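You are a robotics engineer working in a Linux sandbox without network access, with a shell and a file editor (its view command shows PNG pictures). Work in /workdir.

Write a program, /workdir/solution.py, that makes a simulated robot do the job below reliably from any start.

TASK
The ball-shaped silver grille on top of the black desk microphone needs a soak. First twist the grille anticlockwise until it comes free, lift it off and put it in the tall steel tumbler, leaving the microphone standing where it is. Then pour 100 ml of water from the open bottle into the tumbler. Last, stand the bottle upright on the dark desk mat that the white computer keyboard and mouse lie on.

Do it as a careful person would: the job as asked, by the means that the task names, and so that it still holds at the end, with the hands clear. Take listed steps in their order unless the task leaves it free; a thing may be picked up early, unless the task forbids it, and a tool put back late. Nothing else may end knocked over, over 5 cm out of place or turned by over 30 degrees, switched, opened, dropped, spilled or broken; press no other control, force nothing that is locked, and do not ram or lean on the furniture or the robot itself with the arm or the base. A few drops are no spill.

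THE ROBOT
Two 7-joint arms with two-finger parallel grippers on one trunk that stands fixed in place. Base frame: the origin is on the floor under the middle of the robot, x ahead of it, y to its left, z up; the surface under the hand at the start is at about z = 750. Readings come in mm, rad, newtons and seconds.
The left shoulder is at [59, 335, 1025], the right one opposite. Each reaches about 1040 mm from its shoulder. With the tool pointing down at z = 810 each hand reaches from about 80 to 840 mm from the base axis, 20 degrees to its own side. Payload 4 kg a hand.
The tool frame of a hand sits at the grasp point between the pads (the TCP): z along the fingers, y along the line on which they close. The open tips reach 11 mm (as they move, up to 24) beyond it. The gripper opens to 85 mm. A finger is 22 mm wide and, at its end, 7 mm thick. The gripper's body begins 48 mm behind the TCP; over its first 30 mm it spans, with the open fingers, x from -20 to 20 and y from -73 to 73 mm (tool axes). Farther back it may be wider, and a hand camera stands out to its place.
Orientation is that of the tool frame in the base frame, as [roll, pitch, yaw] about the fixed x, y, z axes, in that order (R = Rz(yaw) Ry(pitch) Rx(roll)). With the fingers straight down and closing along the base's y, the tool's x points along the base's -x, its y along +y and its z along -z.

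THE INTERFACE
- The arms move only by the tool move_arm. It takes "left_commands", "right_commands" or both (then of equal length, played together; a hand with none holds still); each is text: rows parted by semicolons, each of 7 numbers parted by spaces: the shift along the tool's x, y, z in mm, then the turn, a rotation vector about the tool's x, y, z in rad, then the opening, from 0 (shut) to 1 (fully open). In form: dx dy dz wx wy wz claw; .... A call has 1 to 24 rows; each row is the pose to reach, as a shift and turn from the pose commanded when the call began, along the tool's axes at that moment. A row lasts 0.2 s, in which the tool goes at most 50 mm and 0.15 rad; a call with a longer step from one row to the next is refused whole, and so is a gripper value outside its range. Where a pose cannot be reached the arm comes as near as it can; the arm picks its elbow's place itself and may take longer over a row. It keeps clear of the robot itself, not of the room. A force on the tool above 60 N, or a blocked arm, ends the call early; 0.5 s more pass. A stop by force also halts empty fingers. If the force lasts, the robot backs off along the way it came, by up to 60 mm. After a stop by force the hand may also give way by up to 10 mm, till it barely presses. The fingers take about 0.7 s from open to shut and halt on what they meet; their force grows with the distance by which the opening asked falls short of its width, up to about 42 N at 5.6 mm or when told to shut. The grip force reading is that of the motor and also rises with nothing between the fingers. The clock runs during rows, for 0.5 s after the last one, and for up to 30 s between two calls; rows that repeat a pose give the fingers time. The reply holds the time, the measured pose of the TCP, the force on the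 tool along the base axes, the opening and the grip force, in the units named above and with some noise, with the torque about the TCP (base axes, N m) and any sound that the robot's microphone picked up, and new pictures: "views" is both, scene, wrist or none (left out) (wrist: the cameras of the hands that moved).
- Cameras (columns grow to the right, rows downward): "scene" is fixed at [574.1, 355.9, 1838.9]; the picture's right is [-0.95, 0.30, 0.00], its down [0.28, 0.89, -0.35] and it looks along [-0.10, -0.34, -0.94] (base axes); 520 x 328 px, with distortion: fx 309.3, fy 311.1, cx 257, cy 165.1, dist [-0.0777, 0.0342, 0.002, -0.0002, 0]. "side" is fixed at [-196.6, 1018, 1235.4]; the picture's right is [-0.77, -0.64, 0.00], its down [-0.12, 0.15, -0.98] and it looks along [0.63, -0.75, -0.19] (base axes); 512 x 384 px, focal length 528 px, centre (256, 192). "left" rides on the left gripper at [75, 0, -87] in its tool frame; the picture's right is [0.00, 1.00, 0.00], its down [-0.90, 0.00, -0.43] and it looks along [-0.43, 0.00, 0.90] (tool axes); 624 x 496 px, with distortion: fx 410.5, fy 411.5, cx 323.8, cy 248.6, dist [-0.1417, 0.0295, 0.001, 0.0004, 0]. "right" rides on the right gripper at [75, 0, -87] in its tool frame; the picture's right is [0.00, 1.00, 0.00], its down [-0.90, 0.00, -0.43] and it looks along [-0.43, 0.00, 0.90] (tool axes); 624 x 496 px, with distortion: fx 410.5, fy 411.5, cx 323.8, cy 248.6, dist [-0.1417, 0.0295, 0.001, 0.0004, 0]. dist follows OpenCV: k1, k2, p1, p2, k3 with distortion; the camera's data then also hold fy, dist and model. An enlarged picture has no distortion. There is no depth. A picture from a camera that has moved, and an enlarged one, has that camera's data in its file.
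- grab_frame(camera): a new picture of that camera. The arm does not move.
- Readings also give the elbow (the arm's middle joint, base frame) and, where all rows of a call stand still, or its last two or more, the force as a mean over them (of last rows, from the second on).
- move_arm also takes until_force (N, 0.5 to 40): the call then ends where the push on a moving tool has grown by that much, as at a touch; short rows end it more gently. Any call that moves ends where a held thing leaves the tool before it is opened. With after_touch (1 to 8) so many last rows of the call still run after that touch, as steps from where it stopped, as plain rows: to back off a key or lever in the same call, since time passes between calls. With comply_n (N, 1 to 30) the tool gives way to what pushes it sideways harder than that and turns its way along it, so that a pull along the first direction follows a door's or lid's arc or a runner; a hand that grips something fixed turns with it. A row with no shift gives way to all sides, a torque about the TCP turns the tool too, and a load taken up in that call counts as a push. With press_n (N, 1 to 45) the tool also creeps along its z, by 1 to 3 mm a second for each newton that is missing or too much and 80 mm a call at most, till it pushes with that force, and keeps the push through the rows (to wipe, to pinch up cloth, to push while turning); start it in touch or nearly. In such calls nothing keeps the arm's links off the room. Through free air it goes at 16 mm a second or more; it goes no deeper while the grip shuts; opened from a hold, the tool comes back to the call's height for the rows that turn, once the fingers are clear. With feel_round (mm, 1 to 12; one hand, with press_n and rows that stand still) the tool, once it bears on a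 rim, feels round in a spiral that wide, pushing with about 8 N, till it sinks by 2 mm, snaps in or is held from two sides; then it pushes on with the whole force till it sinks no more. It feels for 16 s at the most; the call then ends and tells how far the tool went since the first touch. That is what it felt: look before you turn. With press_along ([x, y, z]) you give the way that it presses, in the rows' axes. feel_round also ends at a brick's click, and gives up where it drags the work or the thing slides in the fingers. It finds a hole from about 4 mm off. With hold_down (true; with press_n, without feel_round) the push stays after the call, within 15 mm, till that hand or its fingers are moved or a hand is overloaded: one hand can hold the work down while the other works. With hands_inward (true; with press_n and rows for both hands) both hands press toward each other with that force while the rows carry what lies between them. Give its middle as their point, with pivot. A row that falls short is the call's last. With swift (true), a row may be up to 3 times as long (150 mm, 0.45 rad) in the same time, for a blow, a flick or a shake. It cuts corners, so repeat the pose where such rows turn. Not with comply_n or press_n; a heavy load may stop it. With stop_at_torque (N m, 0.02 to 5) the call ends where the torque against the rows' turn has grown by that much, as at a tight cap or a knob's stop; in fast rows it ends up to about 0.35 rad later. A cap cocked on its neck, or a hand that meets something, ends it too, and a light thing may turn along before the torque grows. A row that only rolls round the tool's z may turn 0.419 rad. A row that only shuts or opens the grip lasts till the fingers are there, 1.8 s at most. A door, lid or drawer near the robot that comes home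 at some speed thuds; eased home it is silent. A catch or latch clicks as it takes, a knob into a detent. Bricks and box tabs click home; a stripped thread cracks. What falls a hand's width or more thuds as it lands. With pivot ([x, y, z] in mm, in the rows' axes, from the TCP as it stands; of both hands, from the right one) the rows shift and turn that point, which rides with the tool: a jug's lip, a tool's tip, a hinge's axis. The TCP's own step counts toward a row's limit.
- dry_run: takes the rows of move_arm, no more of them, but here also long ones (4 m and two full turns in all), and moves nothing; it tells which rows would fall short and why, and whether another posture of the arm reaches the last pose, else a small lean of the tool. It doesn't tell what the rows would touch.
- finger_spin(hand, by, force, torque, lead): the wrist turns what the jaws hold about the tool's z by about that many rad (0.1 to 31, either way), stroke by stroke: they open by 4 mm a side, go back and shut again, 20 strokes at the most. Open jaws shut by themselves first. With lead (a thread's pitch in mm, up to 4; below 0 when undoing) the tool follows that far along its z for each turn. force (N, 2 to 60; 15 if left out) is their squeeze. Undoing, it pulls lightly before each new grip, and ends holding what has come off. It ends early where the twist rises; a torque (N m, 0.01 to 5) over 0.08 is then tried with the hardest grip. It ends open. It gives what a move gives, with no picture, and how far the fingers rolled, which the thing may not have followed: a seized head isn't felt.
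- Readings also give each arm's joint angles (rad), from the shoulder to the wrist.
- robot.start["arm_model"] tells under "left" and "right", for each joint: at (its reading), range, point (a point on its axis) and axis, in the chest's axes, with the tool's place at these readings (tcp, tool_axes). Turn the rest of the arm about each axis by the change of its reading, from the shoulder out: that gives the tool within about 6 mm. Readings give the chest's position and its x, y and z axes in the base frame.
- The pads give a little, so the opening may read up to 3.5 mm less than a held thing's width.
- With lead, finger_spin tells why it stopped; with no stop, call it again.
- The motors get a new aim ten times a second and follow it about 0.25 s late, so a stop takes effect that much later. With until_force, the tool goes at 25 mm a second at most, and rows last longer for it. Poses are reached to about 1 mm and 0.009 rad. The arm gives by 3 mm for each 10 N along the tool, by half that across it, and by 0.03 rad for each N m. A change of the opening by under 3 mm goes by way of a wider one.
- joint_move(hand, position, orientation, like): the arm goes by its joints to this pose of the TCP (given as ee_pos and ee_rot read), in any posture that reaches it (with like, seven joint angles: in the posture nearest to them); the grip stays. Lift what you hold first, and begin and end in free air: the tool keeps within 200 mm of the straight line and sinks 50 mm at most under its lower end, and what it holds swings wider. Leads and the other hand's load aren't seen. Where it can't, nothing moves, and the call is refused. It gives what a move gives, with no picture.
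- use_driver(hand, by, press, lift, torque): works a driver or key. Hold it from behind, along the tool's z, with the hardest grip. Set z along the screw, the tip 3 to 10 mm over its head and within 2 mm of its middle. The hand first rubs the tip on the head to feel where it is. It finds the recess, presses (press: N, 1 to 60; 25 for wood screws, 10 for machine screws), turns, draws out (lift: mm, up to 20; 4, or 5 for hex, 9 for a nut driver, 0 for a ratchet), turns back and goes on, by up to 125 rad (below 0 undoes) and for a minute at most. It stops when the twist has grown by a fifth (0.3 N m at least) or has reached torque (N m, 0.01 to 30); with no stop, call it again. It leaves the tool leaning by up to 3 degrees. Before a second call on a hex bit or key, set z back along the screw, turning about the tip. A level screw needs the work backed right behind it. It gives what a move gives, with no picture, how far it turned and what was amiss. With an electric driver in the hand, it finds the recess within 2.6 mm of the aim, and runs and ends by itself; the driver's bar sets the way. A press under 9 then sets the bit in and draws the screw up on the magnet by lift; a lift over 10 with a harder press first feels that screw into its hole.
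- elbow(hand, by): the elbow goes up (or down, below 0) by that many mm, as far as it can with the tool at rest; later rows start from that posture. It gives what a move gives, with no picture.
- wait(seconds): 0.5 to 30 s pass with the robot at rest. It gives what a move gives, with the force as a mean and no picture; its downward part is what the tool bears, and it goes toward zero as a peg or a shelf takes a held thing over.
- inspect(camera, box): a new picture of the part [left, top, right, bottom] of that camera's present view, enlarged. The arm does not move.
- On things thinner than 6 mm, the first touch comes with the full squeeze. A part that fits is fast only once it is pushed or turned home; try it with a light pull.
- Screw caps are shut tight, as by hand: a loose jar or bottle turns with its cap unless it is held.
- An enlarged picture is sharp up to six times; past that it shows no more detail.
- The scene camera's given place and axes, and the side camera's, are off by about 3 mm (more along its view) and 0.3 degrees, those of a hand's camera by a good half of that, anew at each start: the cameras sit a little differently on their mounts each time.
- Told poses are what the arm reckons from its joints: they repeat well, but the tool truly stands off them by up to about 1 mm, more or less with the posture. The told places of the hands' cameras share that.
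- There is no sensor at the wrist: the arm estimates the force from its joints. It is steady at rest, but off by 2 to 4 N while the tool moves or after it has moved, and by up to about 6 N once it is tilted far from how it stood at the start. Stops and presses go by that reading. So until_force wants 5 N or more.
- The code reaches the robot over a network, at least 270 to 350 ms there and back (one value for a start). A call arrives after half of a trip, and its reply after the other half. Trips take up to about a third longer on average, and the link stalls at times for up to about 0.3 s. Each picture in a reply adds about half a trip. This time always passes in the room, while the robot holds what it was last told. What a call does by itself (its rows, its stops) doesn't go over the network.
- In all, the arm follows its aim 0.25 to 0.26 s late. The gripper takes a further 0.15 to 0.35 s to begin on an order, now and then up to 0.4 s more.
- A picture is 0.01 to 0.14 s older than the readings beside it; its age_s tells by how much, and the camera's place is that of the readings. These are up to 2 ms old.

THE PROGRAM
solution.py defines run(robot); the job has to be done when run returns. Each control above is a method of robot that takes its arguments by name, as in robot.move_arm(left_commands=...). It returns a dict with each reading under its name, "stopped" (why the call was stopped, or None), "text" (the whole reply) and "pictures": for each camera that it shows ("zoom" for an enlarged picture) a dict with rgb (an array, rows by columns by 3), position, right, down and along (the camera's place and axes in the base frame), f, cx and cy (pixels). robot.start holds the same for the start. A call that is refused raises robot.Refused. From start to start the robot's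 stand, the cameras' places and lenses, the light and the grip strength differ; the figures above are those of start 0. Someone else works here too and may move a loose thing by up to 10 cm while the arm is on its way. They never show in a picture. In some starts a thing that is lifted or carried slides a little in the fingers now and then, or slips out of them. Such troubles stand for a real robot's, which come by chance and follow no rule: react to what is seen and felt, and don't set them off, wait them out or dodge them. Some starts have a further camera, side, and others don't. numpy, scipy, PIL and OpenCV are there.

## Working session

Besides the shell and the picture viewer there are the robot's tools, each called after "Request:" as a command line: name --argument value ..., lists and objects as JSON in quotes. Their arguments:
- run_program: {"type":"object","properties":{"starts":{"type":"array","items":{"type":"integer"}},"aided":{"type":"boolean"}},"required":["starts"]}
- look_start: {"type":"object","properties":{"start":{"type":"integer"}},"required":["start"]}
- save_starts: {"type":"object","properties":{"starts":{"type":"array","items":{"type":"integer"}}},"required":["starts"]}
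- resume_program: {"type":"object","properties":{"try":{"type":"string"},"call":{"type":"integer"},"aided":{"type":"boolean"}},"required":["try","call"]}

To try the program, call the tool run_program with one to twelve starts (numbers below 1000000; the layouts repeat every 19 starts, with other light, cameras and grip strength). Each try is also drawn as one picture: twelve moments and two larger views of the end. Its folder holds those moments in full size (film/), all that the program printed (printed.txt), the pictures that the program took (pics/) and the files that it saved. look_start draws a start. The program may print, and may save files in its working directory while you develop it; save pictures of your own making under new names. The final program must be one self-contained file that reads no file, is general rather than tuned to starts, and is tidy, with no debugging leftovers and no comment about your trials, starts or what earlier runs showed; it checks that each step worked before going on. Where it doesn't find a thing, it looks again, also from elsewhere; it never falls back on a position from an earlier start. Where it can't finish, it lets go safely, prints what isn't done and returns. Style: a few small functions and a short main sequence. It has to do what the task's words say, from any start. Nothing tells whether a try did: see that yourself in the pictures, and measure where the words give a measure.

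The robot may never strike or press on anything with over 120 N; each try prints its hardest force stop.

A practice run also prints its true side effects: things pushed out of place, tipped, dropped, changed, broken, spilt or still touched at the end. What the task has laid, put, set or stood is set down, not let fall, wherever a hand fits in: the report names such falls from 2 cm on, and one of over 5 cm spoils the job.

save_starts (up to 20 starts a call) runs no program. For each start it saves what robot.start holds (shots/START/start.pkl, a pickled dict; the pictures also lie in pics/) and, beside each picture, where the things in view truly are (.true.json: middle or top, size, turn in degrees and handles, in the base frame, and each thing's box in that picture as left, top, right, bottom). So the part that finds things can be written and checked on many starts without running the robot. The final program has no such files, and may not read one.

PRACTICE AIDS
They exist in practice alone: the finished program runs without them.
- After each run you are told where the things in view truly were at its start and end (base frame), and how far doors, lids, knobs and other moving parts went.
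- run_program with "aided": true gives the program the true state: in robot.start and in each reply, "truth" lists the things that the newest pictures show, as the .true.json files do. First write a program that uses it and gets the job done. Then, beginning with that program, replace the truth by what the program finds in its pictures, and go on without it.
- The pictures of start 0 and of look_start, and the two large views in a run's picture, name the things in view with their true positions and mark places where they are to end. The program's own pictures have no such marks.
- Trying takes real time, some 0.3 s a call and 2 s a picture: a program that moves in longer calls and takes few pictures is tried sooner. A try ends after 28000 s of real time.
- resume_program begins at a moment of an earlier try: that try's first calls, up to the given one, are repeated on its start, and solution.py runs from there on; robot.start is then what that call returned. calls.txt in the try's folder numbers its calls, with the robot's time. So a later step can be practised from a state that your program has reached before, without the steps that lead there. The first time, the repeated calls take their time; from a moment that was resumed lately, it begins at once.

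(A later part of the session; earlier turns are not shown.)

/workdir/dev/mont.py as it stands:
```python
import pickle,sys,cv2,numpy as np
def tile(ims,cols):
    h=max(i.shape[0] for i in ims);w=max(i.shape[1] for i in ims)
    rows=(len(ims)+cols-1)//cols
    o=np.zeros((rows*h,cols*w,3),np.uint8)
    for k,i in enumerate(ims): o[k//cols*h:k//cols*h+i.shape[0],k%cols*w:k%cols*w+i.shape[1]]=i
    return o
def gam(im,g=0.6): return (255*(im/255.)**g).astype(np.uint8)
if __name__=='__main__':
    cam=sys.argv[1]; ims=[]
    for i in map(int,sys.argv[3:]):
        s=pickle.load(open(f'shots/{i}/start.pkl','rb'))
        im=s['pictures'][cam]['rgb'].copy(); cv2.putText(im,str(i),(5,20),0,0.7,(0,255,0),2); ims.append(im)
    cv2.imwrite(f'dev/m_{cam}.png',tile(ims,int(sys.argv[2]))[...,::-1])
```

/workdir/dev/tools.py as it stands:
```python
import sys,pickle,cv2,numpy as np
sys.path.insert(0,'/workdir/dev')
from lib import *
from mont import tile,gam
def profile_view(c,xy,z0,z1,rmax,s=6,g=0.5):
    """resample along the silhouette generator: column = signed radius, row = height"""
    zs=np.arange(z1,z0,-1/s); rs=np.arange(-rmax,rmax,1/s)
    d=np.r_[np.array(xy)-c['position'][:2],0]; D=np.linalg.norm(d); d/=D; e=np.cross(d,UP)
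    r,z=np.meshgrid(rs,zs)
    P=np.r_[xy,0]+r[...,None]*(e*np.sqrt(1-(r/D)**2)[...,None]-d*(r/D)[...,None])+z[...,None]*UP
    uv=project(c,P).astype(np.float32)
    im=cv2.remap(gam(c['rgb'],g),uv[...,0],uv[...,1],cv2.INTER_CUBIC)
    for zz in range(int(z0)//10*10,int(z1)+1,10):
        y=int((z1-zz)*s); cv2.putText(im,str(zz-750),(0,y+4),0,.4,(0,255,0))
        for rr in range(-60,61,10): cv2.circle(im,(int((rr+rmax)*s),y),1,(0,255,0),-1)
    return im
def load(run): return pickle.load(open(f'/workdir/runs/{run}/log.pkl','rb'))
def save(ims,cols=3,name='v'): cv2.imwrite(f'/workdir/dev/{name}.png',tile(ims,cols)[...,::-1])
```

Request:
run_program --starts '[2014,3041,4051,5073,6086,7109,8125,9148,10161,11185,12207,13221]'

```text
start 2014: the program ran to its end; ended at 234 s after 96 calls; force stops 0; side effects: none; picture: runs/020_start2014/film.png
truly, at the start (base frame, mm): desk microphone middle [470.0, -180.0, 840.0], turned -90.0 degrees; water bottle middle [470.0, 200.0, 856.0], turned -90.0 degrees; steel tumbler middle [500.0, 50.0, 830.0], turned -90.0 degrees; desk mat middle [766.0, 305.0, 751.0], turned -91.0 degrees; microphone grille middle [470.0, -180.0, 939.0], turned -90.0 degrees; microphone lead middle [473.0, -241.0, 768.0]; microphone plug middle [350.0, -100.0, 759.0], turned 0.0 degrees; lid middle [400.0, 300.0, 756.0], turned -90.0 degrees
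truly, at the end (base frame, mm): desk microphone middle [469.0, -181.0, 840.0], turned -90.0 degrees; water bottle middle [699.0, 140.0, 859.0], turned -46.0 degrees; steel tumbler middle [500.0, 50.0, 830.0], turned -90.0 degrees; desk mat middle [766.0, 305.0, 751.0], turned -91.0 degrees; microphone grille middle [492.0, 48.0, 778.0], turned 167.0 degrees; microphone plug middle [350.0, -100.0, 759.0], turned 0.0 degrees; microphone lead middle [472.0, -242.0, 768.0]; arrow down key middle [809.0, 220.0, 759.0], slid to -0.0 (shut 0.0, open 2.0); arrow right key middle [808.0, 201.0, 759.0], slid to -0.0 (shut 0.0, open 2.0); arrow left key middle [809.0, 239.0, 759.0], slid to -0.0 (shut 0.0, open 2.0); number pad zero key middle [808.0, 170.0, 759.0], slid to -0.0 (shut 0.0, open 2.0); right ctrl key middle [809.0, 266.0, 759.0], slid to -0.0 (shut 0.0, open 2.0); number pad point key middle [808.0, 142.0, 759.0], slid to -0.0 (shut 0.0, open 2.0); menu key middle [809.0, 293.0, 759.0], slid to -0.0 (shut 0.0, open 2.0); arrow up key middle [827.0, 220.0, 760.0], slid to -0.0 (shut 0.0, open 2.0); number pad one key middle [827.0, 179.0, 760.0], slid to -0.0 (shut 0.0, open 2.0)
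truly, parts that move: number pad comma key slides from 0 (shut) to 2 (open) mm: -0 at the start, -0 to -0 on the way, -0 at the end; number pad point key slides from 0 (shut) to 2 (open) mm: -0 at the start, -0 to -0 on the way, -0 at the end; number pad ok key slides from 0 (shut) to 2 (open) mm: -0 at the start, -0 to -0 on the way, -0 at the end; number pad zero key slides from 0 (shut) to 2 (open) mm: -0 at the start, -0 to -0 on the way, -0 at the end; number pad three key slides from 0 (shut) to 2 (open) mm: -0 at the start, -0 to -0 on the way, -0 at the end; arrow right key slides from 0 (shut) to 2 (open) mm: -0 at the start, -0 to -0 on the way, -0 at the end; number pad two key slides from 0 (shut) to 2 (open) mm: -0 at the start, -0 to -0 on the way, -0 at the end; menu key slides from 0 (shut) to 2 (open) mm: -0 at the start, -0 to -0 on the way, -0 at the end
Poured 95 ml.
Done.

start 3041: the program ran to its end; ended at 225 s after 95 calls; force stops 0; side effects: none; picture: runs/020_start3041/film.png
truly, at the start (base frame, mm): desk microphone middle [520.0, -280.0, 840.0], turned -90.0 degrees; water bottle middle [520.0, 100.0, 856.0], turned -90.0 degrees; steel tumbler middle [550.0, -50.0, 830.0], turned -90.0 degrees; desk mat middle [816.0, 205.0, 751.0], turned -91.0 degrees; microphone grille middle [520.0, -280.0, 939.0], turned -90.0 degrees; microphone plug middle [400.0, -200.0, 759.0], turned 0.0 degrees; lid middle [450.0, 200.0, 756.0], turned -90.0 degrees
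truly, at the end (base frame, mm): desk microphone middle [520.0, -280.0, 840.0], turned -90.0 degrees; water bottle middle [747.0, 39.0, 859.0], turned -39.0 degrees; steel tumbler middle [550.0, -51.0, 830.0], turned -90.0 degrees; desk mat middle [816.0, 205.0, 751.0], turned -91.0 degrees; microphone plug middle [400.0, -200.0, 759.0], turned 0.0 degrees; microphone grille middle [554.0, -54.0, 775.0], turned -132.0 degrees; microphone lead middle [523.0, -341.0, 768.0]; arrow right key middle [858.0, 101.0, 759.0], slid to -0.0 (shut 0.0, open 2.0); arrow down key middle [859.0, 120.0, 759.0], slid to -0.0 (shut 0.0, open 2.0); number pad zero key middle [858.0, 70.0, 759.0], slid to -0.0 (shut 0.0, open 2.0); arrow left key middle [859.0, 139.0, 759.0], slid to -0.0 (shut 0.0, open 2.0); number pad point key middle [858.0, 42.0, 759.0], slid to -0.0 (shut 0.0, open 2.0); right ctrl key middle [859.0, 166.0, 759.0], slid to -0.0 (shut 0.0, open 2.0); number pad comma key middle [858.0, 23.0, 759.0], slid to -0.0 (shut 0.0, open 2.0); number pad one key middle [877.0, 79.0, 760.0], slid to -0.0 (shut 0.0, open 2.0); arrow up key middle [877.0, 120.0, 760.0], slid to -0.0 (shut 0.0, open 2.0)
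truly, parts that move: number pad comma key slides from 0 (shut) to 2 (open) mm: -0 at the start, -0 to -0 on the way, -0 at the end; number pad ok key slides from 0 (shut) to 2 (open) mm: -0 at the start, -0 to -0 on the way, -0 at the end; number pad zero key slides from 0 (shut) to 2 (open) mm: -0 at the start, -0 to -0 on the way, -0 at the end; mouse button slides from 0 (shut) to 1 (open) mm: -0 at the start, -0 to -0 on the way, -0 at the end; number pad plus key slides from 0 (shut) to 2 (open) mm: -0 at the start, -0 to -0 on the way, -0 at the end; right ctrl key slides from 0 (shut) to 2 (open) mm: -0 at the start, -0 to -0 on the way, -0 at the end; number pad minus key slides from 0 (shut) to 2 (open) mm: -0 at the start, -0 to -0 on the way, -0 at the end; menu key slides from 0 (shut) to 2 (open) mm: -0 at the start, -0 to -0 on the way, -0 at the end
Poured 107 ml.
Done.

start 4051: the program ran to its end; ended at 228 s after 96 calls; force stops 0; side effects: none; picture: runs/020_start4051/film.png
truly, at the start (base frame, mm): desk microphone middle [520.0, -280.0, 840.0], turned -90.0 degrees; water bottle middle [520.0, 100.0, 856.0], turned -90.0 degrees; steel tumbler middle [550.0, -50.0, 830.0], turned -90.0 degrees; desk mat middle [816.0, 205.0, 751.0], turned -91.0 degrees; microphone grille middle [520.0, -280.0, 939.0], turned -90.0 degrees; microphone plug middle [400.0, -200.0, 759.0], turned 0.0 degrees; microphone lead middle [523.0, -341.0, 768.0]
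truly, at the end (base frame, mm): desk microphone middle [520.0, -280.0, 840.0], turned -90.0 degrees; water bottle middle [749.0, 40.0, 859.0], turned -41.0 degrees; steel tumbler middle [550.0, -50.0, 830.0], turned -90.0 degrees; desk mat middle [816.0, 205.0, 751.0], turned -91.0 degrees; microphone grille middle [548.0, -44.0, 781.0], turned -169.0 degrees; microphone plug middle [400.0, -200.0, 759.0], turned 0.0 degrees; microphone lead middle [523.0, -341.0, 768.0]; arrow right key middle [858.0, 101.0, 759.0], slid to -0.0 (shut 0.0, open 2.0); arrow down key middle [859.0, 120.0, 759.0], slid to -0.0 (shut 0.0, open 2.0); number pad zero key middle [858.0, 70.0, 759.0], slid to -0.0 (shut 0.0, open 2.0); arrow left key middle [859.0, 139.0, 759.0], slid to -0.0 (shut 0.0, open 2.0); number pad point key middle [858.0, 42.0, 759.0], slid to -0.0 (shut 0.0, open 2.0); right ctrl key middle [859.0, 166.0, 759.0], slid to -0.0 (shut 0.0, open 2.0); number pad comma key middle [858.0, 23.0, 759.0], slid to -0.0 (shut 0.0, open 2.0); number pad one key middle [877.0, 79.0, 760.0], slid to -0.0 (shut 0.0, open 2.0); arrow up key middle [877.0, 120.0, 760.0], slid to -0.0 (shut 0.0, open 2.0)
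truly, parts that move: number pad comma key slides from 0 (shut) to 2 (open) mm: -0 at the start, -0 to -0 on the way, -0 at the end; number pad point key slides from 0 (shut) to 2 (open) mm: -0 at the start, -0 to -0 on the way, -0 at the end; number pad ok key slides from 0 (shut) to 2 (open) mm: -0 at the start, -0 to -0 on the way, -0 at the end; number pad zero key slides from 0 (shut) to 2 (open) mm: -0 at the start, -0 to -0 on the way, -0 at the end; number pad three key slides from 0 (shut) to 2 (open) mm: -0 at the start, -0 to -0 on the way, -0 at the end; arrow right key slides from 0 (shut) to 2 (open) mm: -0 at the start, -0 to -0 on the way, -0 at the end; number pad two key slides from 0 (shut) to 2 (open) mm: -0 at the start, -0 to -0 on the way, -0 at the end; menu key slides from 0 (shut) to 2 (open) mm: -0 at the start, -0 to -0 on the way, -0 at the end
Poured 99 ml.
Done.

start 5073: the program ran to its end; ended at 228 s after 94 calls; force stops 0; side effects: none; picture: runs/020_start5073/film.png
truly, at the start (base frame, mm): desk microphone middle [470.0, -180.0, 840.0], turned -90.0 degrees; water bottle middle [470.0, 200.0, 856.0], turned -90.0 degrees; steel tumbler middle [500.0, 50.0, 830.0], turned -90.0 degrees; desk mat middle [766.0, 305.0, 751.0], turned -91.0 degrees; microphone grille middle [470.0, -180.0, 939.0], turned -90.0 degrees; microphone lead middle [473.0, -241.0, 768.0]; microphone plug middle [350.0, -99.0, 759.0], turned 0.0 degrees
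truly, at the end (base frame, mm): desk microphone middle [470.0, -179.0, 840.0], turned -90.0 degrees; water bottle middle [694.0, 140.0, 859.0], turned -52.0 degrees; steel tumbler middle [500.0, 49.0, 830.0], turned -90.0 degrees; desk mat middle [766.0, 305.0, 751.0], turned -91.0 degrees; microphone plug middle [350.0, -99.0, 759.0], turned 0.0 degrees; microphone grille middle [500.0, 55.0, 777.0], turned -177.0 degrees; microphone lead middle [473.0, -240.0, 768.0]; arrow down key middle [809.0, 220.0, 759.0], slid to -0.0 (shut 0.0, open 2.0); arrow right key middle [808.0, 202.0, 759.0], slid to -0.0 (shut 0.0, open 2.0); arrow left key middle [809.0, 239.0, 759.0], slid to -0.0 (shut 0.0, open 2.0); right ctrl key middle [809.0, 266.0, 759.0], slid to -0.0 (shut 0.0, open 2.0); number pad zero key middle [808.0, 170.0, 759.0], slid to -0.0 (shut 0.0, open 2.0); menu key middle [809.0, 294.0, 759.0], slid to -0.0 (shut 0.0, open 2.0); number pad point key middle [808.0, 142.0, 759.0], slid to -0.0 (shut 0.0, open 2.0); arrow up key middle [827.0, 220.0, 760.0], slid to -0.0 (shut 0.0, open 2.0); number pad one key middle [827.0, 179.0, 760.0], slid to -0.0 (shut 0.0, open 2.0)
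truly, parts that move: number pad comma key slides from 0 (shut) to 2 (open) mm: -0 at the start, -0 to -0 on the way, -0 at the end; number pad point key slides from 0 (shut) to 2 (open) mm: -0 at the start, -0 to -0 on the way, -0 at the end; number pad ok key slides from 0 (shut) to 2 (open) mm: -0 at the start, -0 to -0 on the way, -0 at the end; number pad zero key slides from 0 (shut) to 2 (open) mm: -0 at the start, -0 to -0 on the way, -0 at the end; number pad three key slides from 0 (shut) to 2 (open) mm: -0 at the start, -0 to -0 on the way, -0 at the end; arrow right key slides from 0 (shut) to 2 (open) mm: -0 at the start, -0 to -0 on the way, -0 at the end; number pad two key slides from 0 (shut) to 2 (open) mm: -0 at the start, -0 to -0 on the way, -0 at the end; menu key slides from 0 (shut) to 2 (open) mm: -0 at the start, -0 to -0 on the way, -0 at the end
Poured 98 ml.
Done.

start 6086: the program ran to its end; ended at 228 s after 95 calls; force stops 0; side effects: none; picture: runs/020_start6086/film.png
truly, at the start (base frame, mm): desk microphone middle [470.0, -180.0, 840.0], turned -90.0 degrees; water bottle middle [470.0, 200.0, 856.0], turned -90.0 degrees; steel tumbler middle [500.0, 50.0, 830.0], turned -90.0 degrees; desk mat middle [766.0, 305.0, 751.0], turned -91.0 degrees; microphone grille middle [470.0, -180.0, 939.0], turned -90.0 degrees; microphone plug middle [350.0, -100.0, 759.0], turned 0.0 degrees; microphone lead middle [473.0, -241.0, 768.0]; lid middle [400.0, 300.0, 756.0], turned -90.0 degrees
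truly, at the end (base frame, mm): desk microphone middle [470.0, -179.0, 840.0], turned -90.0 degrees; water bottle middle [705.0, 134.0, 859.0], turned -50.0 degrees; steel tumbler middle [500.0, 49.0, 830.0], turned -90.0 degrees; desk mat middle [766.0, 305.0, 751.0], turned -91.0 degrees; microphone plug middle [350.0, -100.0, 759.0], turned 0.0 degrees; microphone grille middle [499.0, 55.0, 777.0], turned 165.0 degrees; microphone lead middle [473.0, -240.0, 768.0]; arrow down key middle [809.0, 220.0, 759.0], slid to -0.0 (shut 0.0, open 2.0); arrow right key middle [808.0, 201.0, 759.0], slid to -0.0 (shut 0.0, open 2.0); arrow left key middle [809.0, 239.0, 759.0], slid to -0.0 (shut 0.0, open 2.0); number pad zero key middle [808.0, 170.0, 759.0], slid to -0.0 (shut 0.0, open 2.0); right ctrl key middle [809.0, 266.0, 759.0], slid to -0.0 (shut 0.0, open 2.0); number pad point key middle [808.0, 142.0, 759.0], slid to -0.0 (shut 0.0, open 2.0); arrow up key middle [827.0, 220.0, 760.0], slid to -0.0 (shut 0.0, open 2.0); menu key middle [809.0, 293.0, 759.0], slid to -0.0 (shut 0.0, open 2.0); number pad one key middle [827.0, 179.0, 760.0], slid to -0.0 (shut 0.0, open 2.0)
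truly, parts that move: number pad comma key slides from 0 (shut) to 2 (open) mm: -0 at the start, -0 to -0 on the way, -0 at the end; number pad point key slides from 0 (shut) to 2 (open) mm: -0 at the start, -0 to -0 on the way, -0 at the end; number pad ok key slides from 0 (shut) to 2 (open) mm: -0 at the start, -0 to -0 on the way, -0 at the end; number pad zero key slides from 0 (shut) to 2 (open) mm: -0 at the start, -0 to -0 on the way, -0 at the end; number pad three key slides from 0 (shut) to 2 (open) mm: -0 at the start, -0 to -0 on the way, -0 at the end; arrow right key slides from 0 (shut) to 2 (open) mm: -0 at the start, -0 to -0 on the way, -0 at the end; number pad two key slides from 0 (shut) to 2 (open) mm: -0 at the start, -0 to -0 on the way, -0 at the end; menu key slides from 0 (shut) to 2 (open) mm: -0 at the start, -0 to -0 on the way, -0 at the end
Poured 103 ml.
Done.

start 7109: the program ran to its end; ended at 231 s after 97 calls; force stops 0; side effects: none; picture: runs/020_start7109/film.png
truly, at the start (base frame, mm): desk microphone middle [470.0, -180.0, 840.0], turned -90.0 degrees; water bottle middle [470.0, 200.0, 856.0], turned -90.0 degrees; steel tumbler middle [500.0, 50.0, 830.0], turned -90.0 degrees; desk mat middle [766.0, 305.0, 751.0], turned -91.0 degrees; microphone grille middle [470.0, -180.0, 939.0], turned -90.0 degrees; microphone plug middle [350.0, -100.0, 759.0], turned 0.0 degrees; microphone lead middle [473.0, -241.0, 768.0]
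truly, at the end (base frame, mm): desk microphone middle [470.0, -179.0, 840.0], turned -90.0 degrees; water bottle middle [696.0, 136.0, 859.0], turned -52.0 degrees; steel tumbler middle [500.0, 50.0, 830.0], turned -90.0 degrees; desk mat middle [766.0, 305.0, 751.0], turned -91.0 degrees; microphone plug middle [350.0, -100.0, 759.0], turned 0.0 degrees; microphone grille middle [498.0, 55.0, 777.0], turned -163.0 degrees; microphone lead middle [473.0, -240.0, 768.0]; arrow down key middle [809.0, 220.0, 759.0], slid to -0.0 (shut 0.0, open 2.0); arrow right key middle [808.0, 201.0, 759.0], slid to -0.0 (shut 0.0, open 2.0); arrow left key middle [809.0, 239.0, 759.0], slid to -0.0 (shut 0.0, open 2.0); number pad zero key middle [808.0, 170.0, 759.0], slid to -0.0 (shut 0.0, open 2.0); right ctrl key middle [809.0, 266.0, 759.0], slid to -0.0 (shut 0.0, open 2.0); number pad point key middle [808.0, 142.0, 759.0], slid to -0.0 (shut 0.0, open 2.0); menu key middle [809.0, 293.0, 759.0], slid to -0.0 (shut 0.0, open 2.0); arrow up key middle [827.0, 220.0, 760.0], slid to -0.0 (shut 0.0, open 2.0); number pad one key middle [827.0, 179.0, 760.0], slid to -0.0 (shut 0.0, open 2.0)
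truly, parts that move: number pad comma key slides from 0 (shut) to 2 (open) mm: -0 at the start, -0 to -0 on the way, -0 at the end; number pad point key slides from 0 (shut) to 2 (open) mm: -0 at the start, -0 to -0 on the way, -0 at the end; number pad ok key slides from 0 (shut) to 2 (open) mm: -0 at the start, -0 to -0 on the way, -0 at the end; number pad zero key slides from 0 (shut) to 2 (open) mm: -0 at the start, -0 to -0 on the way, -0 at the end; number pad three key slides from 0 (shut) to 2 (open) mm: -0 at the start, -0 to -0 on the way, -0 at the end; arrow right key slides from 0 (shut) to 2 (open) mm: -0 at the start, -0 to -0 on the way, -0 at the end; number pad two key slides from 0 (shut) to 2 (open) mm: -0 at the start, -0 to -0 on the way, -0 at the end; menu key slides from 0 (shut) to 2 (open) mm: -0 at the start, -0 to -0 on the way, -0 at the end
Poured 106 ml.
Done.

start 8125: the program ran to its end; ended at 223 s after 94 calls; force stops 0; side effects: none; picture: runs/020_start8125/film.png
truly, at the start (base frame, mm): desk microphone middle [520.0, -280.0, 840.0], turned -90.0 degrees; water bottle middle [520.0, 100.0, 856.0], turned -90.0 degrees; steel tumbler middle [550.0, -50.0, 830.0], turned -90.0 degrees; desk mat middle [816.0, 205.0, 751.0], turned -91.0 degrees; microphone grille middle [520.0, -280.0, 939.0], turned -90.0 degrees; lid middle [450.0, 200.0, 756.0], turned -90.0 degrees; microphone plug middle [400.0, -200.0, 759.0], turned 0.0 degrees
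truly, at the end (base frame, mm): desk microphone middle [520.0, -280.0, 840.0], turned -90.0 degrees; water bottle middle [755.0, 38.0, 859.0], turned -46.0 degrees; steel tumbler middle [550.0, -50.0, 830.0], turned -90.0 degrees; desk mat middle [816.0, 205.0, 751.0], turned -91.0 degrees; microphone grille middle [548.0, -52.0, 779.0], turned 177.0 degrees; microphone plug middle [400.0, -200.0, 759.0], turned 0.0 degrees; microphone lead middle [523.0, -341.0, 768.0]; arrow right key middle [858.0, 101.0, 759.0], slid to -0.0 (shut 0.0, open 2.0); number pad zero key middle [858.0, 70.0, 759.0], slid to -0.0 (shut 0.0, open 2.0); arrow down key middle [859.0, 120.0, 759.0], slid to -0.0 (shut 0.0, open 2.0); arrow left key middle [859.0, 139.0, 759.0], slid to -0.0 (shut 0.0, open 2.0); number pad point key middle [858.0, 42.0, 759.0], slid to -0.0 (shut 0.0, open 2.0); number pad comma key middle [858.0, 23.0, 759.0], slid to -0.0 (shut 0.0, open 2.0); right ctrl key middle [859.0, 166.0, 759.0], slid to -0.0 (shut 0.0, open 2.0); number pad one key middle [877.0, 79.0, 760.0], slid to -0.0 (shut 0.0, open 2.0); arrow up key middle [877.0, 120.0, 760.0], slid to -0.0 (shut 0.0, open 2.0)
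truly, parts that move: number pad comma key slides from 0 (shut) to 2 (open) mm: -0 at the start, -0 to -0 on the way, -0 at the end; number pad point key slides from 0 (shut) to 2 (open) mm: -0 at the start, -0 to -0 on the way, -0 at the end; number pad ok key slides from 0 (shut) to 2 (open) mm: -0 at the start, -0 to -0 on the way, -0 at the end; number pad zero key slides from 0 (shut) to 2 (open) mm: -0 at the start, -0 to -0 on the way, -0 at the end; number pad three key slides from 0 (shut) to 2 (open) mm: -0 at the start, -0 to -0 on the way, -0 at the end; arrow right key slides from 0 (shut) to 2 (open) mm: -0 at the start, -0 to -0 on the way, -0 at the end; number pad two key slides from 0 (shut) to 2 (open) mm: -0 at the start, -0 to -0 on the way, -0 at the end; menu key slides from 0 (shut) to 2 (open) mm: -0 at the start, -0 to -0 on the way, -0 at the end
Poured 101 ml.
Done.

start 9148: the program ran to its end; ended at 226 s after 95 calls; force stops 0; side effects: none; picture: runs/020_start9148/film.png
truly, at the start (base frame, mm): desk microphone middle [470.0, -180.0, 840.0], turned -90.0 degrees; water bottle middle [470.0, 200.0, 856.0], turned -90.0 degrees; steel tumbler middle [500.0, 50.0, 830.0], turned -90.0 degrees; desk mat middle [766.0, 305.0, 751.0], turned -91.0 degrees; microphone grille middle [470.0, -180.0, 939.0], turned -90.0 degrees; microphone plug middle [350.0, -100.0, 759.0], turned 0.0 degrees; microphone lead middle [473.0, -241.0, 768.0]
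truly, at the end (base frame, mm): desk microphone middle [469.0, -180.0, 840.0], turned -90.0 degrees; water bottle middle [699.0, 134.0, 859.0], turned -51.0 degrees; steel tumbler middle [500.0, 49.0, 830.0], turned -90.0 degrees; desk mat middle [766.0, 305.0, 751.0], turned -91.0 degrees; microphone grille middle [504.0, 50.0, 778.0], turned -171.0 degrees; microphone plug middle [350.0, -100.0, 759.0], turned 0.0 degrees; microphone lead middle [473.0, -240.0, 768.0]; arrow down key middle [809.0, 220.0, 759.0], slid to -0.0 (shut 0.0, open 2.0); arrow right key middle [808.0, 201.0, 759.0], slid to -0.0 (shut 0.0, open 2.0); arrow left key middle [809.0, 239.0, 759.0], slid to -0.0 (shut 0.0, open 2.0); number pad zero key middle [808.0, 170.0, 759.0], slid to -0.0 (shut 0.0, open 2.0); right ctrl key middle [809.0, 266.0, 759.0], slid to -0.0 (shut 0.0, open 2.0); number pad point key middle [808.0, 142.0, 759.0], slid to -0.0 (shut 0.0, open 2.0); arrow up key middle [827.0, 220.0, 760.0], slid to -0.0 (shut 0.0, open 2.0); menu key middle [809.0, 293.0, 759.0], slid to -0.0 (shut 0.0, open 2.0); number pad one key middle [827.0, 179.0, 760.0], slid to -0.0 (shut 0.0, open 2.0)
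truly, parts that move: number pad zero key slides from 0 (shut) to 2 (open) mm: -0 at the start, -0 to -0 on the way, -0 at the end; number pad equals key slides from 0 (shut) to 2 (open) mm: -0 at the start, -0 to -0 on the way, -0 at the end; mouse button slides from 0 (shut) to 1 (open) mm: -0 at the start, -0 to -0 on the way, -0 at the end; right ctrl key slides from 0 (shut) to 2 (open) mm: -0 at the start, -0 to -0 on the way, -0 at the end; number pad minus key slides from 0 (shut) to 2 (open) mm: -0 at the start, -0 to -0 on the way, -0 at the end; menu key slides from 0 (shut) to 2 (open) mm: -0 at the start, -0 to -0 on the way, -0 at the end; right shift key slides from 0 (shut) to 2 (open) mm: -0 at the start, -0 to -0 on the way, -0 at the end; right alt key slides from 0 (shut) to 2 (open) mm: -0 at the start, -0 to -0 on the way, -0 at the end
Poured 102 ml.
Done.

start 10161: the program ran to its end; ended at 221 s after 95 calls; force stops 0; side effects: none; picture: runs/020_start10161/film.png
truly, at the start (base frame, mm): desk microphone middle [520.0, -230.0, 840.0], turned -90.0 degrees; water bottle middle [520.0, 150.0, 856.0], turned -90.0 degrees; steel tumbler middle [550.0, 0.0, 830.0], turned -90.0 degrees; desk mat middle [816.0, 255.0, 751.0], turned -91.0 degrees; microphone grille middle [520.0, -230.0, 939.0], turned -90.0 degrees; microphone plug middle [400.0, -150.0, 759.0], turned 0.0 degrees; lid middle [450.0, 250.0, 756.0], turned -90.0 degrees
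truly, at the end (base frame, mm): desk microphone middle [518.0, -231.0, 840.0], turned -90.0 degrees; water bottle middle [749.0, 91.0, 859.0], turned -45.0 degrees; steel tumbler middle [550.0, -1.0, 830.0], turned -90.0 degrees; desk mat middle [816.0, 255.0, 751.0], turned -91.0 degrees; microphone plug middle [400.0, -150.0, 759.0], turned 0.0 degrees; microphone grille middle [548.0, 4.0, 777.0], turned -164.0 degrees; microphone lead middle [522.0, -291.0, 768.0]; arrow right key middle [858.0, 151.0, 759.0], slid to -0.0 (shut 0.0, open 2.0); arrow down key middle [859.0, 170.0, 759.0], slid to -0.0 (shut 0.0, open 2.0); number pad zero key middle [858.0, 120.0, 759.0], slid to -0.0 (shut 0.0, open 2.0); arrow left key middle [859.0, 189.0, 759.0], slid to -0.0 (shut 0.0, open 2.0); number pad point key middle [858.0, 92.0, 759.0], slid to -0.0 (shut 0.0, open 2.0); right ctrl key middle [859.0, 216.0, 759.0], slid to -0.0 (shut 0.0, open 2.0); number pad comma key middle [858.0, 73.0, 759.0], slid to -0.0 (shut 0.0, open 2.0); arrow up key middle [877.0, 170.0, 760.0], slid to -0.0 (shut 0.0, open 2.0); number pad one key middle [877.0, 129.0, 760.0], slid to -0.0 (shut 0.0, open 2.0)
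truly, parts that move: number pad comma key slides from 0 (shut) to 2 (open) mm: -0 at the start, -0 to -0 on the way, -0 at the end; number pad point key slides from 0 (shut) to 2 (open) mm: -0 at the start, -0 to -0 on the way, -0 at the end; number pad ok key slides from 0 (shut) to 2 (open) mm: -0 at the start, -0 to -0 on the way, -0 at the end; number pad zero key slides from 0 (shut) to 2 (open) mm: -0 at the start, -0 to -0 on the way, -0 at the end; number pad three key slides from 0 (shut) to 2 (open) mm: -0 at the start, -0 to -0 on the way, -0 at the end; arrow right key slides from 0 (shut) to 2 (open) mm: -0 at the start, -0 to -0 on the way, -0 at the end; number pad two key slides from 0 (shut) to 2 (open) mm: -0 at the start, -0 to -0 on the way, -0 at the end; menu key slides from 0 (shut) to 2 (open) mm: -0 at the start, -0 to -0 on the way, -0 at the end
Poured 103 ml.
Done.

start 11185: the program ran to its end; ended at 227 s after 96 calls; force stops 0; side effects: none; picture: runs/020_start11185/film.png
truly, at the start (base frame, mm): desk microphone middle [520.0, -230.0, 840.0], turned -90.0 degrees; water bottle middle [520.0, 150.0, 856.0], turned -90.0 degrees; steel tumbler middle [550.0, 0.0, 830.0], turned -90.0 degrees; desk mat middle [816.0, 255.0, 751.0], turned -91.0 degrees; microphone grille middle [520.0, -230.0, 939.0], turned -90.0 degrees; microphone plug middle [400.0, -150.0, 759.0], turned 0.0 degrees; microphone lead middle [523.0, -291.0, 768.0]
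truly, at the end (base frame, mm): desk microphone middle [521.0, -228.0, 840.0], turned -90.0 degrees; water bottle middle [751.0, 86.0, 859.0], turned -44.0 degrees; steel tumbler middle [550.0, 0.0, 830.0], turned -90.0 degrees; desk mat middle [816.0, 255.0, 751.0], turned -91.0 degrees; microphone plug middle [400.0, -150.0, 759.0], turned 0.0 degrees; microphone grille middle [545.0, 7.0, 782.0], turned 169.0 degrees; microphone lead middle [524.0, -290.0, 768.0]; arrow right key middle [858.0, 151.0, 759.0], slid to -0.0 (shut 0.0, open 2.0); arrow down key middle [859.0, 170.0, 759.0], slid to -0.0 (shut 0.0, open 2.0); number pad zero key middle [858.0, 120.0, 759.0], slid to -0.0 (shut 0.0, open 2.0); arrow left key middle [859.0, 189.0, 759.0], slid to -0.0 (shut 0.0, open 2.0); number pad point key middle [858.0, 92.0, 759.0], slid to -0.0 (shut 0.0, open 2.0); right ctrl key middle [859.0, 216.0, 759.0], slid to -0.0 (shut 0.0, open 2.0); number pad comma key middle [858.0, 73.0, 759.0], slid to -0.0 (shut 0.0, open 2.0); number pad one key middle [877.0, 129.0, 760.0], slid to -0.0 (shut 0.0, open 2.0); arrow up key middle [877.0, 170.0, 760.0], slid to -0.0 (shut 0.0, open 2.0)
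truly, parts that move: number pad comma key slides from 0 (shut) to 2 (open) mm: -0 at the start, -0 to -0 on the way, -0 at the end; number pad point key slides from 0 (shut) to 2 (open) mm: -0 at the start, -0 to -0 on the way, -0 at the end; number pad ok key slides from 0 (shut) to 2 (open) mm: -0 at the start, -0 to -0 on the way, -0 at the end; number pad zero key slides from 0 (shut) to 2 (open) mm: -0 at the start, -0 to -0 on the way, -0 at the end; number pad three key slides from 0 (shut) to 2 (open) mm: -0 at the start, -0 to -0 on the way, -0 at the end; arrow right key slides from 0 (shut) to 2 (open) mm: -0 at the start, -0 to -0 on the way, -0 at the end; number pad two key slides from 0 (shut) to 2 (open) mm: -0 at the start, -0 to -0 on the way, -0 at the end; menu key slides from 0 (shut) to 2 (open) mm: -0 at the start, -0 to -0 on the way, -0 at the end
Poured 107 ml.
Done.

start 12207: the program ran to its end; ended at 224 s after 94 calls; force stops 0; side effects: none; picture: runs/020_start12207/film.png
truly, at the start (base frame, mm): desk microphone middle [470.0, -180.0, 840.0], turned -90.0 degrees; water bottle middle [470.0, 200.0, 856.0], turned -90.0 degrees; steel tumbler middle [500.0, 50.0, 830.0], turned -90.0 degrees; desk mat middle [766.0, 305.0, 751.0], turned -91.0 degrees; microphone grille middle [470.0, -180.0, 939.0], turned -90.0 degrees; lid middle [400.0, 300.0, 756.0], turned -90.0 degrees; microphone plug middle [350.0, -100.0, 759.0], turned 0.0 degrees; microphone lead middle [473.0, -241.0, 768.0]
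truly, at the end (base frame, mm): desk microphone middle [470.0, -180.0, 840.0], turned -90.0 degrees; water bottle middle [699.0, 141.0, 859.0], turned -49.0 degrees; steel tumbler middle [500.0, 50.0, 830.0], turned -90.0 degrees; desk mat middle [766.0, 305.0, 751.0], turned -91.0 degrees; microphone grille middle [498.0, 49.0, 777.0], turned 180.0 degrees; microphone plug middle [350.0, -100.0, 759.0], turned 0.0 degrees; microphone lead middle [473.0, -240.0, 768.0]; arrow down key middle [809.0, 220.0, 759.0], slid to -0.0 (shut 0.0, open 2.0); arrow right key middle [808.0, 201.0, 759.0], slid to -0.0 (shut 0.0, open 2.0); arrow left key middle [809.0, 239.0, 759.0], slid to -0.0 (shut 0.0, open 2.0); number pad zero key middle [808.0, 170.0, 759.0], slid to -0.0 (shut 0.0, open 2.0); right ctrl key middle [809.0, 266.0, 759.0], slid to -0.0 (shut 0.0, open 2.0); number pad point key middle [808.0, 142.0, 759.0], slid to -0.0 (shut 0.0, open 2.0); menu key middle [809.0, 293.0, 759.0], slid to -0.0 (shut 0.0, open 2.0); arrow up key middle [827.0, 220.0, 760.0], slid to -0.0 (shut 0.0, open 2.0); number pad one key middle [827.0, 179.0, 760.0], slid to -0.0 (shut 0.0, open 2.0)
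truly, parts that move: number pad comma key slides from 0 (shut) to 2 (open) mm: -0 at the start, -0 to -0 on the way, -0 at the end; number pad point key slides from 0 (shut) to 2 (open) mm: -0 at the start, -0 to -0 on the way, -0 at the end; number pad ok key slides from 0 (shut) to 2 (open) mm: -0 at the start, -0 to -0 on the way, -0 at the end; number pad zero key slides from 0 (shut) to 2 (open) mm: -0 at the start, -0 to -0 on the way, -0 at the end; number pad three key slides from 0 (shut) to 2 (open) mm: -0 at the start, -0 to -0 on the way, -0 at the end; arrow right key slides from 0 (shut) to 2 (open) mm: -0 at the start, -0 to -0 on the way, -0 at the end; number pad two key slides from 0 (shut) to 2 (open) mm: -0 at the start, -0 to -0 on the way, -0 at the end; menu key slides from 0 (shut) to 2 (open) mm: -0 at the start, -0 to -0 on the way, -0 at the end
Poured 98 ml.
Done.

start 13221: the program ran to its end; ended at 221 s after 96 calls; force stops 0; side effects: none; picture: runs/020_start13221/film.png
truly, at the start (base frame, mm): desk microphone middle [520.0, -230.0, 840.0], turned -90.0 degrees; water bottle middle [520.0, 150.0, 856.0], turned -90.0 degrees; steel tumbler middle [550.0, 0.0, 830.0], turned -90.0 degrees; desk mat middle [816.0, 255.0, 751.0], turned -91.0 degrees; microphone grille middle [520.0, -230.0, 939.0], turned -90.0 degrees; lid middle [450.0, 250.0, 756.0], turned -90.0 degrees; microphone plug middle [400.0, -150.0, 759.0], turned 0.0 degrees
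truly, at the end (base frame, mm): desk microphone middle [520.0, -230.0, 840.0], turned -90.0 degrees; water bottle middle [748.0, 89.0, 859.0], turned -44.0 degrees; steel tumbler middle [550.0, 0.0, 830.0], turned -90.0 degrees; desk mat middle [816.0, 255.0, 751.0], turned -91.0 degrees; microphone grille middle [551.0, -1.0, 777.0], turned 179.0 degrees; microphone plug middle [400.0, -150.0, 759.0], turned 0.0 degrees; microphone lead middle [523.0, -291.0, 768.0]; arrow right key middle [858.0, 151.0, 759.0], slid to -0.0 (shut 0.0, open 2.0); arrow down key middle [859.0, 170.0, 759.0], slid to -0.0 (shut 0.0, open 2.0); number pad zero key middle [858.0, 120.0, 759.0], slid to -0.0 (shut 0.0, open 2.0); arrow left key middle [859.0, 189.0, 759.0], slid to -0.0 (shut 0.0, open 2.0); number pad point key middle [858.0, 92.0, 759.0], slid to -0.0 (shut 0.0, open 2.0); right ctrl key middle [859.0, 216.0, 759.0], slid to -0.0 (shut 0.0, open 2.0); number pad comma key middle [858.0, 73.0, 759.0], slid to -0.0 (shut 0.0, open 2.0); arrow up key middle [877.0, 170.0, 760.0], slid to -0.0 (shut 0.0, open 2.0); number pad one key middle [877.0, 129.0, 760.0], slid to -0.0 (shut 0.0, open 2.0)
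truly, parts that move: number pad zero key slides from 0 (shut) to 2 (open) mm: -0 at the start, -0 to -0 on the way, -0 at the end; arrow right key slides from 0 (shut) to 2 (open) mm: -0 at the start, -0 to -0 on the way, -0 at the end; arrow down key slides from 0 (shut) to 2 (open) mm: -0 at the start, -0 to -0 on the way, -0 at the end; arrow left key slides from 0 (shut) to 2 (open) mm: -0 at the start, -0 to -0 on the way, -0 at the end; mouse button slides from 0 (shut) to 1 (open) mm: -0 at the start, -0 to -0 on the way, -0 at the end; arrow up key slides from 0 (shut) to 2 (open) mm: -0 at the start, -0 to -0 on the way, -0 at the end; right ctrl key slides from 0 (shut) to 2 (open) mm: -0 at the start, -0 to -0 on the way, -0 at the end; menu key slides from 0 (shut) to 2 (open) mm: -0 at the start, -0 to -0 on the way, -0 at the end
Poured 101 ml.
Done.
```

```bash
cd /workdir/dev; cp main.py main_final.py; cmp main.py ../solution.py; python - <<'E'
from tools import *
import glob
ims=[]
for d in sorted(glob.glob('/workdir/runs/020_*')):
    f=sorted(glob.glob(d+'/pics/*left*.png'))[-1]
    im=cv2.resize(gam(cv2.imread(f)[...,::-1]),None,fx=.5,fy=.5,interpolation=cv2.INTER_AREA); cv2.putText(im,d.split('start')[-1],(5,20),0,.6,(0,255,0),1); ims.append(im)
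save(ims,4)
E
```

```text
(no output)
```

View /workdir/dev/v.png

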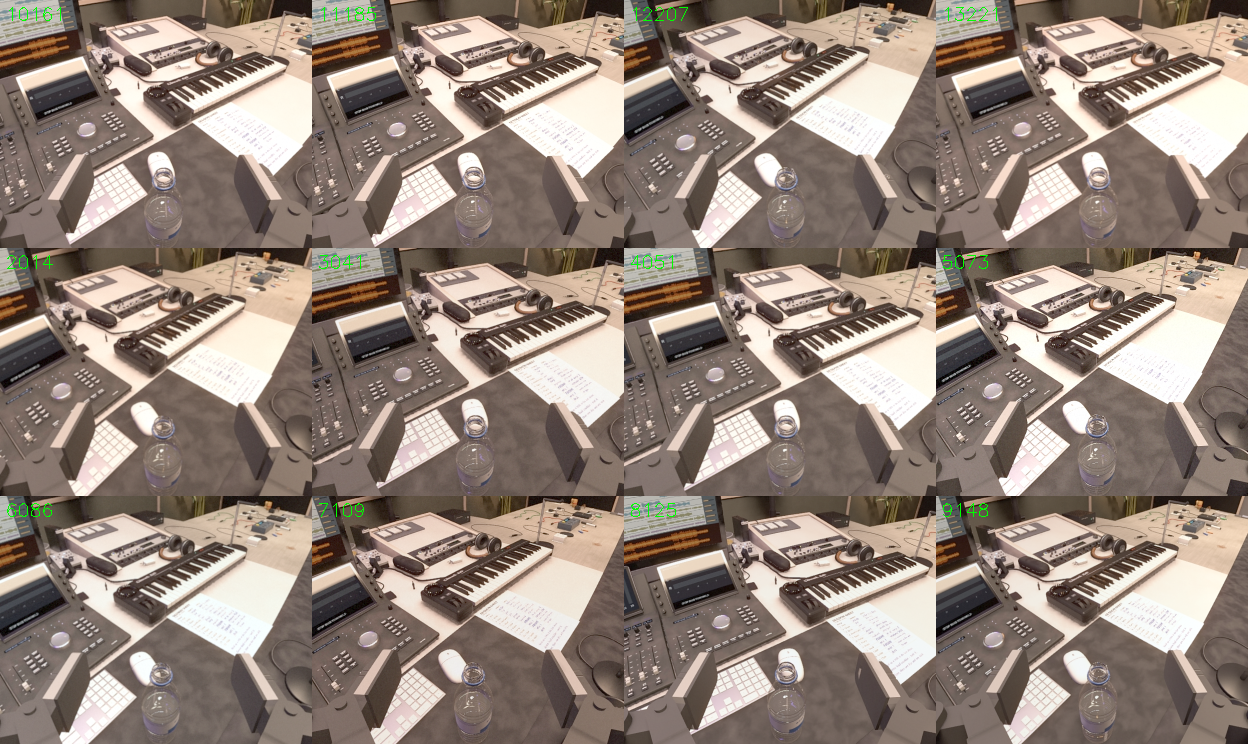

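Request:
run_program --starts '[23,25]' --aided true

```text
start 23: the program ran to its end; ended at 216 s after 95 calls; force stops 0; side effects: none; picture: runs/021_start23/film.png
truly, at the start (base frame, mm): desk microphone middle [520.0, -280.0, 840.0], turned -90.0 degrees; water bottle middle [520.0, 100.0, 856.0], turned -90.0 degrees; steel tumbler middle [550.0, -50.0, 830.0], turned -90.0 degrees; desk mat middle [816.0, 205.0, 751.0], turned -91.0 degrees; microphone grille middle [520.0, -280.0, 939.0], turned -90.0 degrees; lid middle [450.0, 200.0, 756.0], turned -90.0 degrees
truly, at the end (base frame, mm): desk microphone middle [519.0, -280.0, 840.0], turned -90.0 degrees; water bottle middle [743.0, 41.0, 859.0], turned -43.0 degrees; steel tumbler middle [550.0, -49.0, 830.0], turned -90.0 degrees; desk mat middle [816.0, 205.0, 751.0], turned -91.0 degrees; microphone plug middle [400.0, -200.0, 759.0], turned 0.0 degrees; microphone grille middle [556.0, -44.0, 775.0], turned 177.0 degrees; microphone lead middle [523.0, -341.0, 768.0]; arrow right key middle [858.0, 101.0, 759.0], slid to -0.0 (shut 0.0, open 2.0); arrow down key middle [859.0, 120.0, 759.0], slid to -0.0 (shut 0.0, open 2.0); number pad zero key middle [858.0, 70.0, 759.0], slid to -0.0 (shut 0.0, open 2.0); arrow left key middle [859.0, 139.0, 759.0], slid to -0.0 (shut 0.0, open 2.0); number pad point key middle [858.0, 42.0, 759.0], slid to -0.0 (shut 0.0, open 2.0); right ctrl key middle [859.0, 166.0, 759.0], slid to -0.0 (shut 0.0, open 2.0); number pad comma key middle [858.0, 23.0, 759.0], slid to -0.0 (shut 0.0, open 2.0); arrow up key middle [877.0, 120.0, 760.0], slid to -0.0 (shut 0.0, open 2.0); number pad one key middle [877.0, 79.0, 760.0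], slid to -0.0 (shut 0.0, open 2.0)
truly, parts that move: number pad comma key slides from 0 (shut) to 2 (open) mm: -0 at the start, -0 to -0 on the way, -0 at the end; number pad point key slides from 0 (shut) to 2 (open) mm: -0 at the start, -0 to -0 on the way, -0 at the end; number pad ok key slides from 0 (shut) to 2 (open) mm: -0 at the start, -0 to -0 on the way, -0 at the end; number pad zero key slides from 0 (shut) to 2 (open) mm: -0 at the start, -0 to -0 on the way, -0 at the end; number pad three key slides from 0 (shut) to 2 (open) mm: -0 at the start, -0 to -0 on the way, -0 at the end; arrow right key slides from 0 (shut) to 2 (open) mm: -0 at the start, -0 to -0 on the way, -0 at the end; number pad two key slides from 0 (shut) to 2 (open) mm: -0 at the start, -0 to -0 on the way, -0 at the end; menu key slides from 0 (shut) to 2 (open) mm: -0 at the start, -0 to -0 on the way, -0 at the end
Poured 94 ml.
Done.

start 25: the program ran to its end; ended at 265 s after 121 calls; force stops 0; side effects: none; picture: runs/021_start25/film.png
truly, at the start (base frame, mm): desk microphone middle [470.0, -180.0, 840.0], turned -90.0 degrees; water bottle middle [470.0, 200.0, 856.0], turned -90.0 degrees; steel tumbler middle [500.0, 50.0, 830.0], turned -90.0 degrees; desk mat middle [766.0, 305.0, 751.0], turned -91.0 degrees; microphone grille middle [470.0, -180.0, 939.0], turned -90.0 degrees; microphone lead middle [473.0, -241.0, 768.0]; microphone plug middle [350.0, -100.0, 759.0], turned 0.0 degrees
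truly, at the end (base frame, mm): desk microphone middle [469.0, -180.0, 840.0], turned -90.0 degrees; water bottle middle [697.0, 139.0, 859.0], turned -41.0 degrees; steel tumbler middle [500.0, 50.0, 830.0], turned -90.0 degrees; desk mat middle [766.0, 305.0, 751.0], turned -91.0 degrees; microphone plug middle [350.0, -100.0, 759.0], turned 0.0 degrees; microphone grille middle [506.0, 55.0, 775.0], turned 165.0 degrees; microphone lead middle [473.0, -241.0, 768.0]; arrow down key middle [809.0, 220.0, 759.0], slid to -0.0 (shut 0.0, open 2.0); arrow right key middle [808.0, 201.0, 759.0], slid to -0.0 (shut 0.0, open 2.0); arrow left key middle [809.0, 239.0, 759.0], slid to -0.0 (shut 0.0, open 2.0); right ctrl key middle [809.0, 266.0, 759.0], slid to -0.0 (shut 0.0, open 2.0); number pad zero key middle [808.0, 170.0, 759.0], slid to -0.0 (shut 0.0, open 2.0); menu key middle [809.0, 293.0, 759.0], slid to -0.0 (shut 0.0, open 2.0); number pad point key middle [808.0, 142.0, 759.0], slid to -0.0 (shut 0.0, open 2.0); arrow up key middle [827.0, 220.0, 760.0], slid to -0.0 (shut 0.0, open 2.0); number pad one key middle [827.0, 179.0, 760.0], slid to -0.0 (shut 0.0, open 2.0)
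truly, parts that move: number pad comma key slides from 0 (shut) to 2 (open) mm: -0 at the start, -0 to -0 on the way, -0 at the end; number pad point key slides from 0 (shut) to 2 (open) mm: -0 at the start, -0 to -0 on the way, -0 at the end; number pad ok key slides from 0 (shut) to 2 (open) mm: -0 at the start, -0 to -0 on the way, -0 at the end; number pad zero key slides from 0 (shut) to 2 (open) mm: -0 at the start, -0 to -0 on the way, -0 at the end; number pad three key slides from 0 (shut) to 2 (open) mm: -0 at the start, -0 to -0 on the way, -0 at the end; arrow right key slides from 0 (shut) to 2 (open) mm: -0 at the start, -0 to -0 on the way, -0 at the end; number pad two key slides from 0 (shut) to 2 (open) mm: -0 at the start, -0 to -0 on the way, -0 at the end; menu key slides from 0 (shut) to 2 (open) mm: -0 at the start, -0 to -0 on the way, -0 at the end
The bottle slipped: its foot touches something
The bottle slipped: it sits differently in the fingers
Poured 102 ml.
Done.
```

```bash
cd /workdir; cmp solution.py runs/020_start2014/solution.py && echo same-as-tested; grep -n -E 'truth|pickle|open\(|imread|FAULT|time\.' solution.py; grep -n 'print(' solution.py
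```

```text
same-as-tested
554:                print("The grille slipped:", slip)
662:                print(f"Poured {self.full - self.content:.0f} ml.")
686:                print("The bottle slipped:", slip)
714:                print(f"The {hand.side} hand could not draw back:", trouble)
729:            print(f"Stopped: {trouble}. Not done: {', '.join(name for name, _ in steps[index:])}.")
731:    print("Done.")
```

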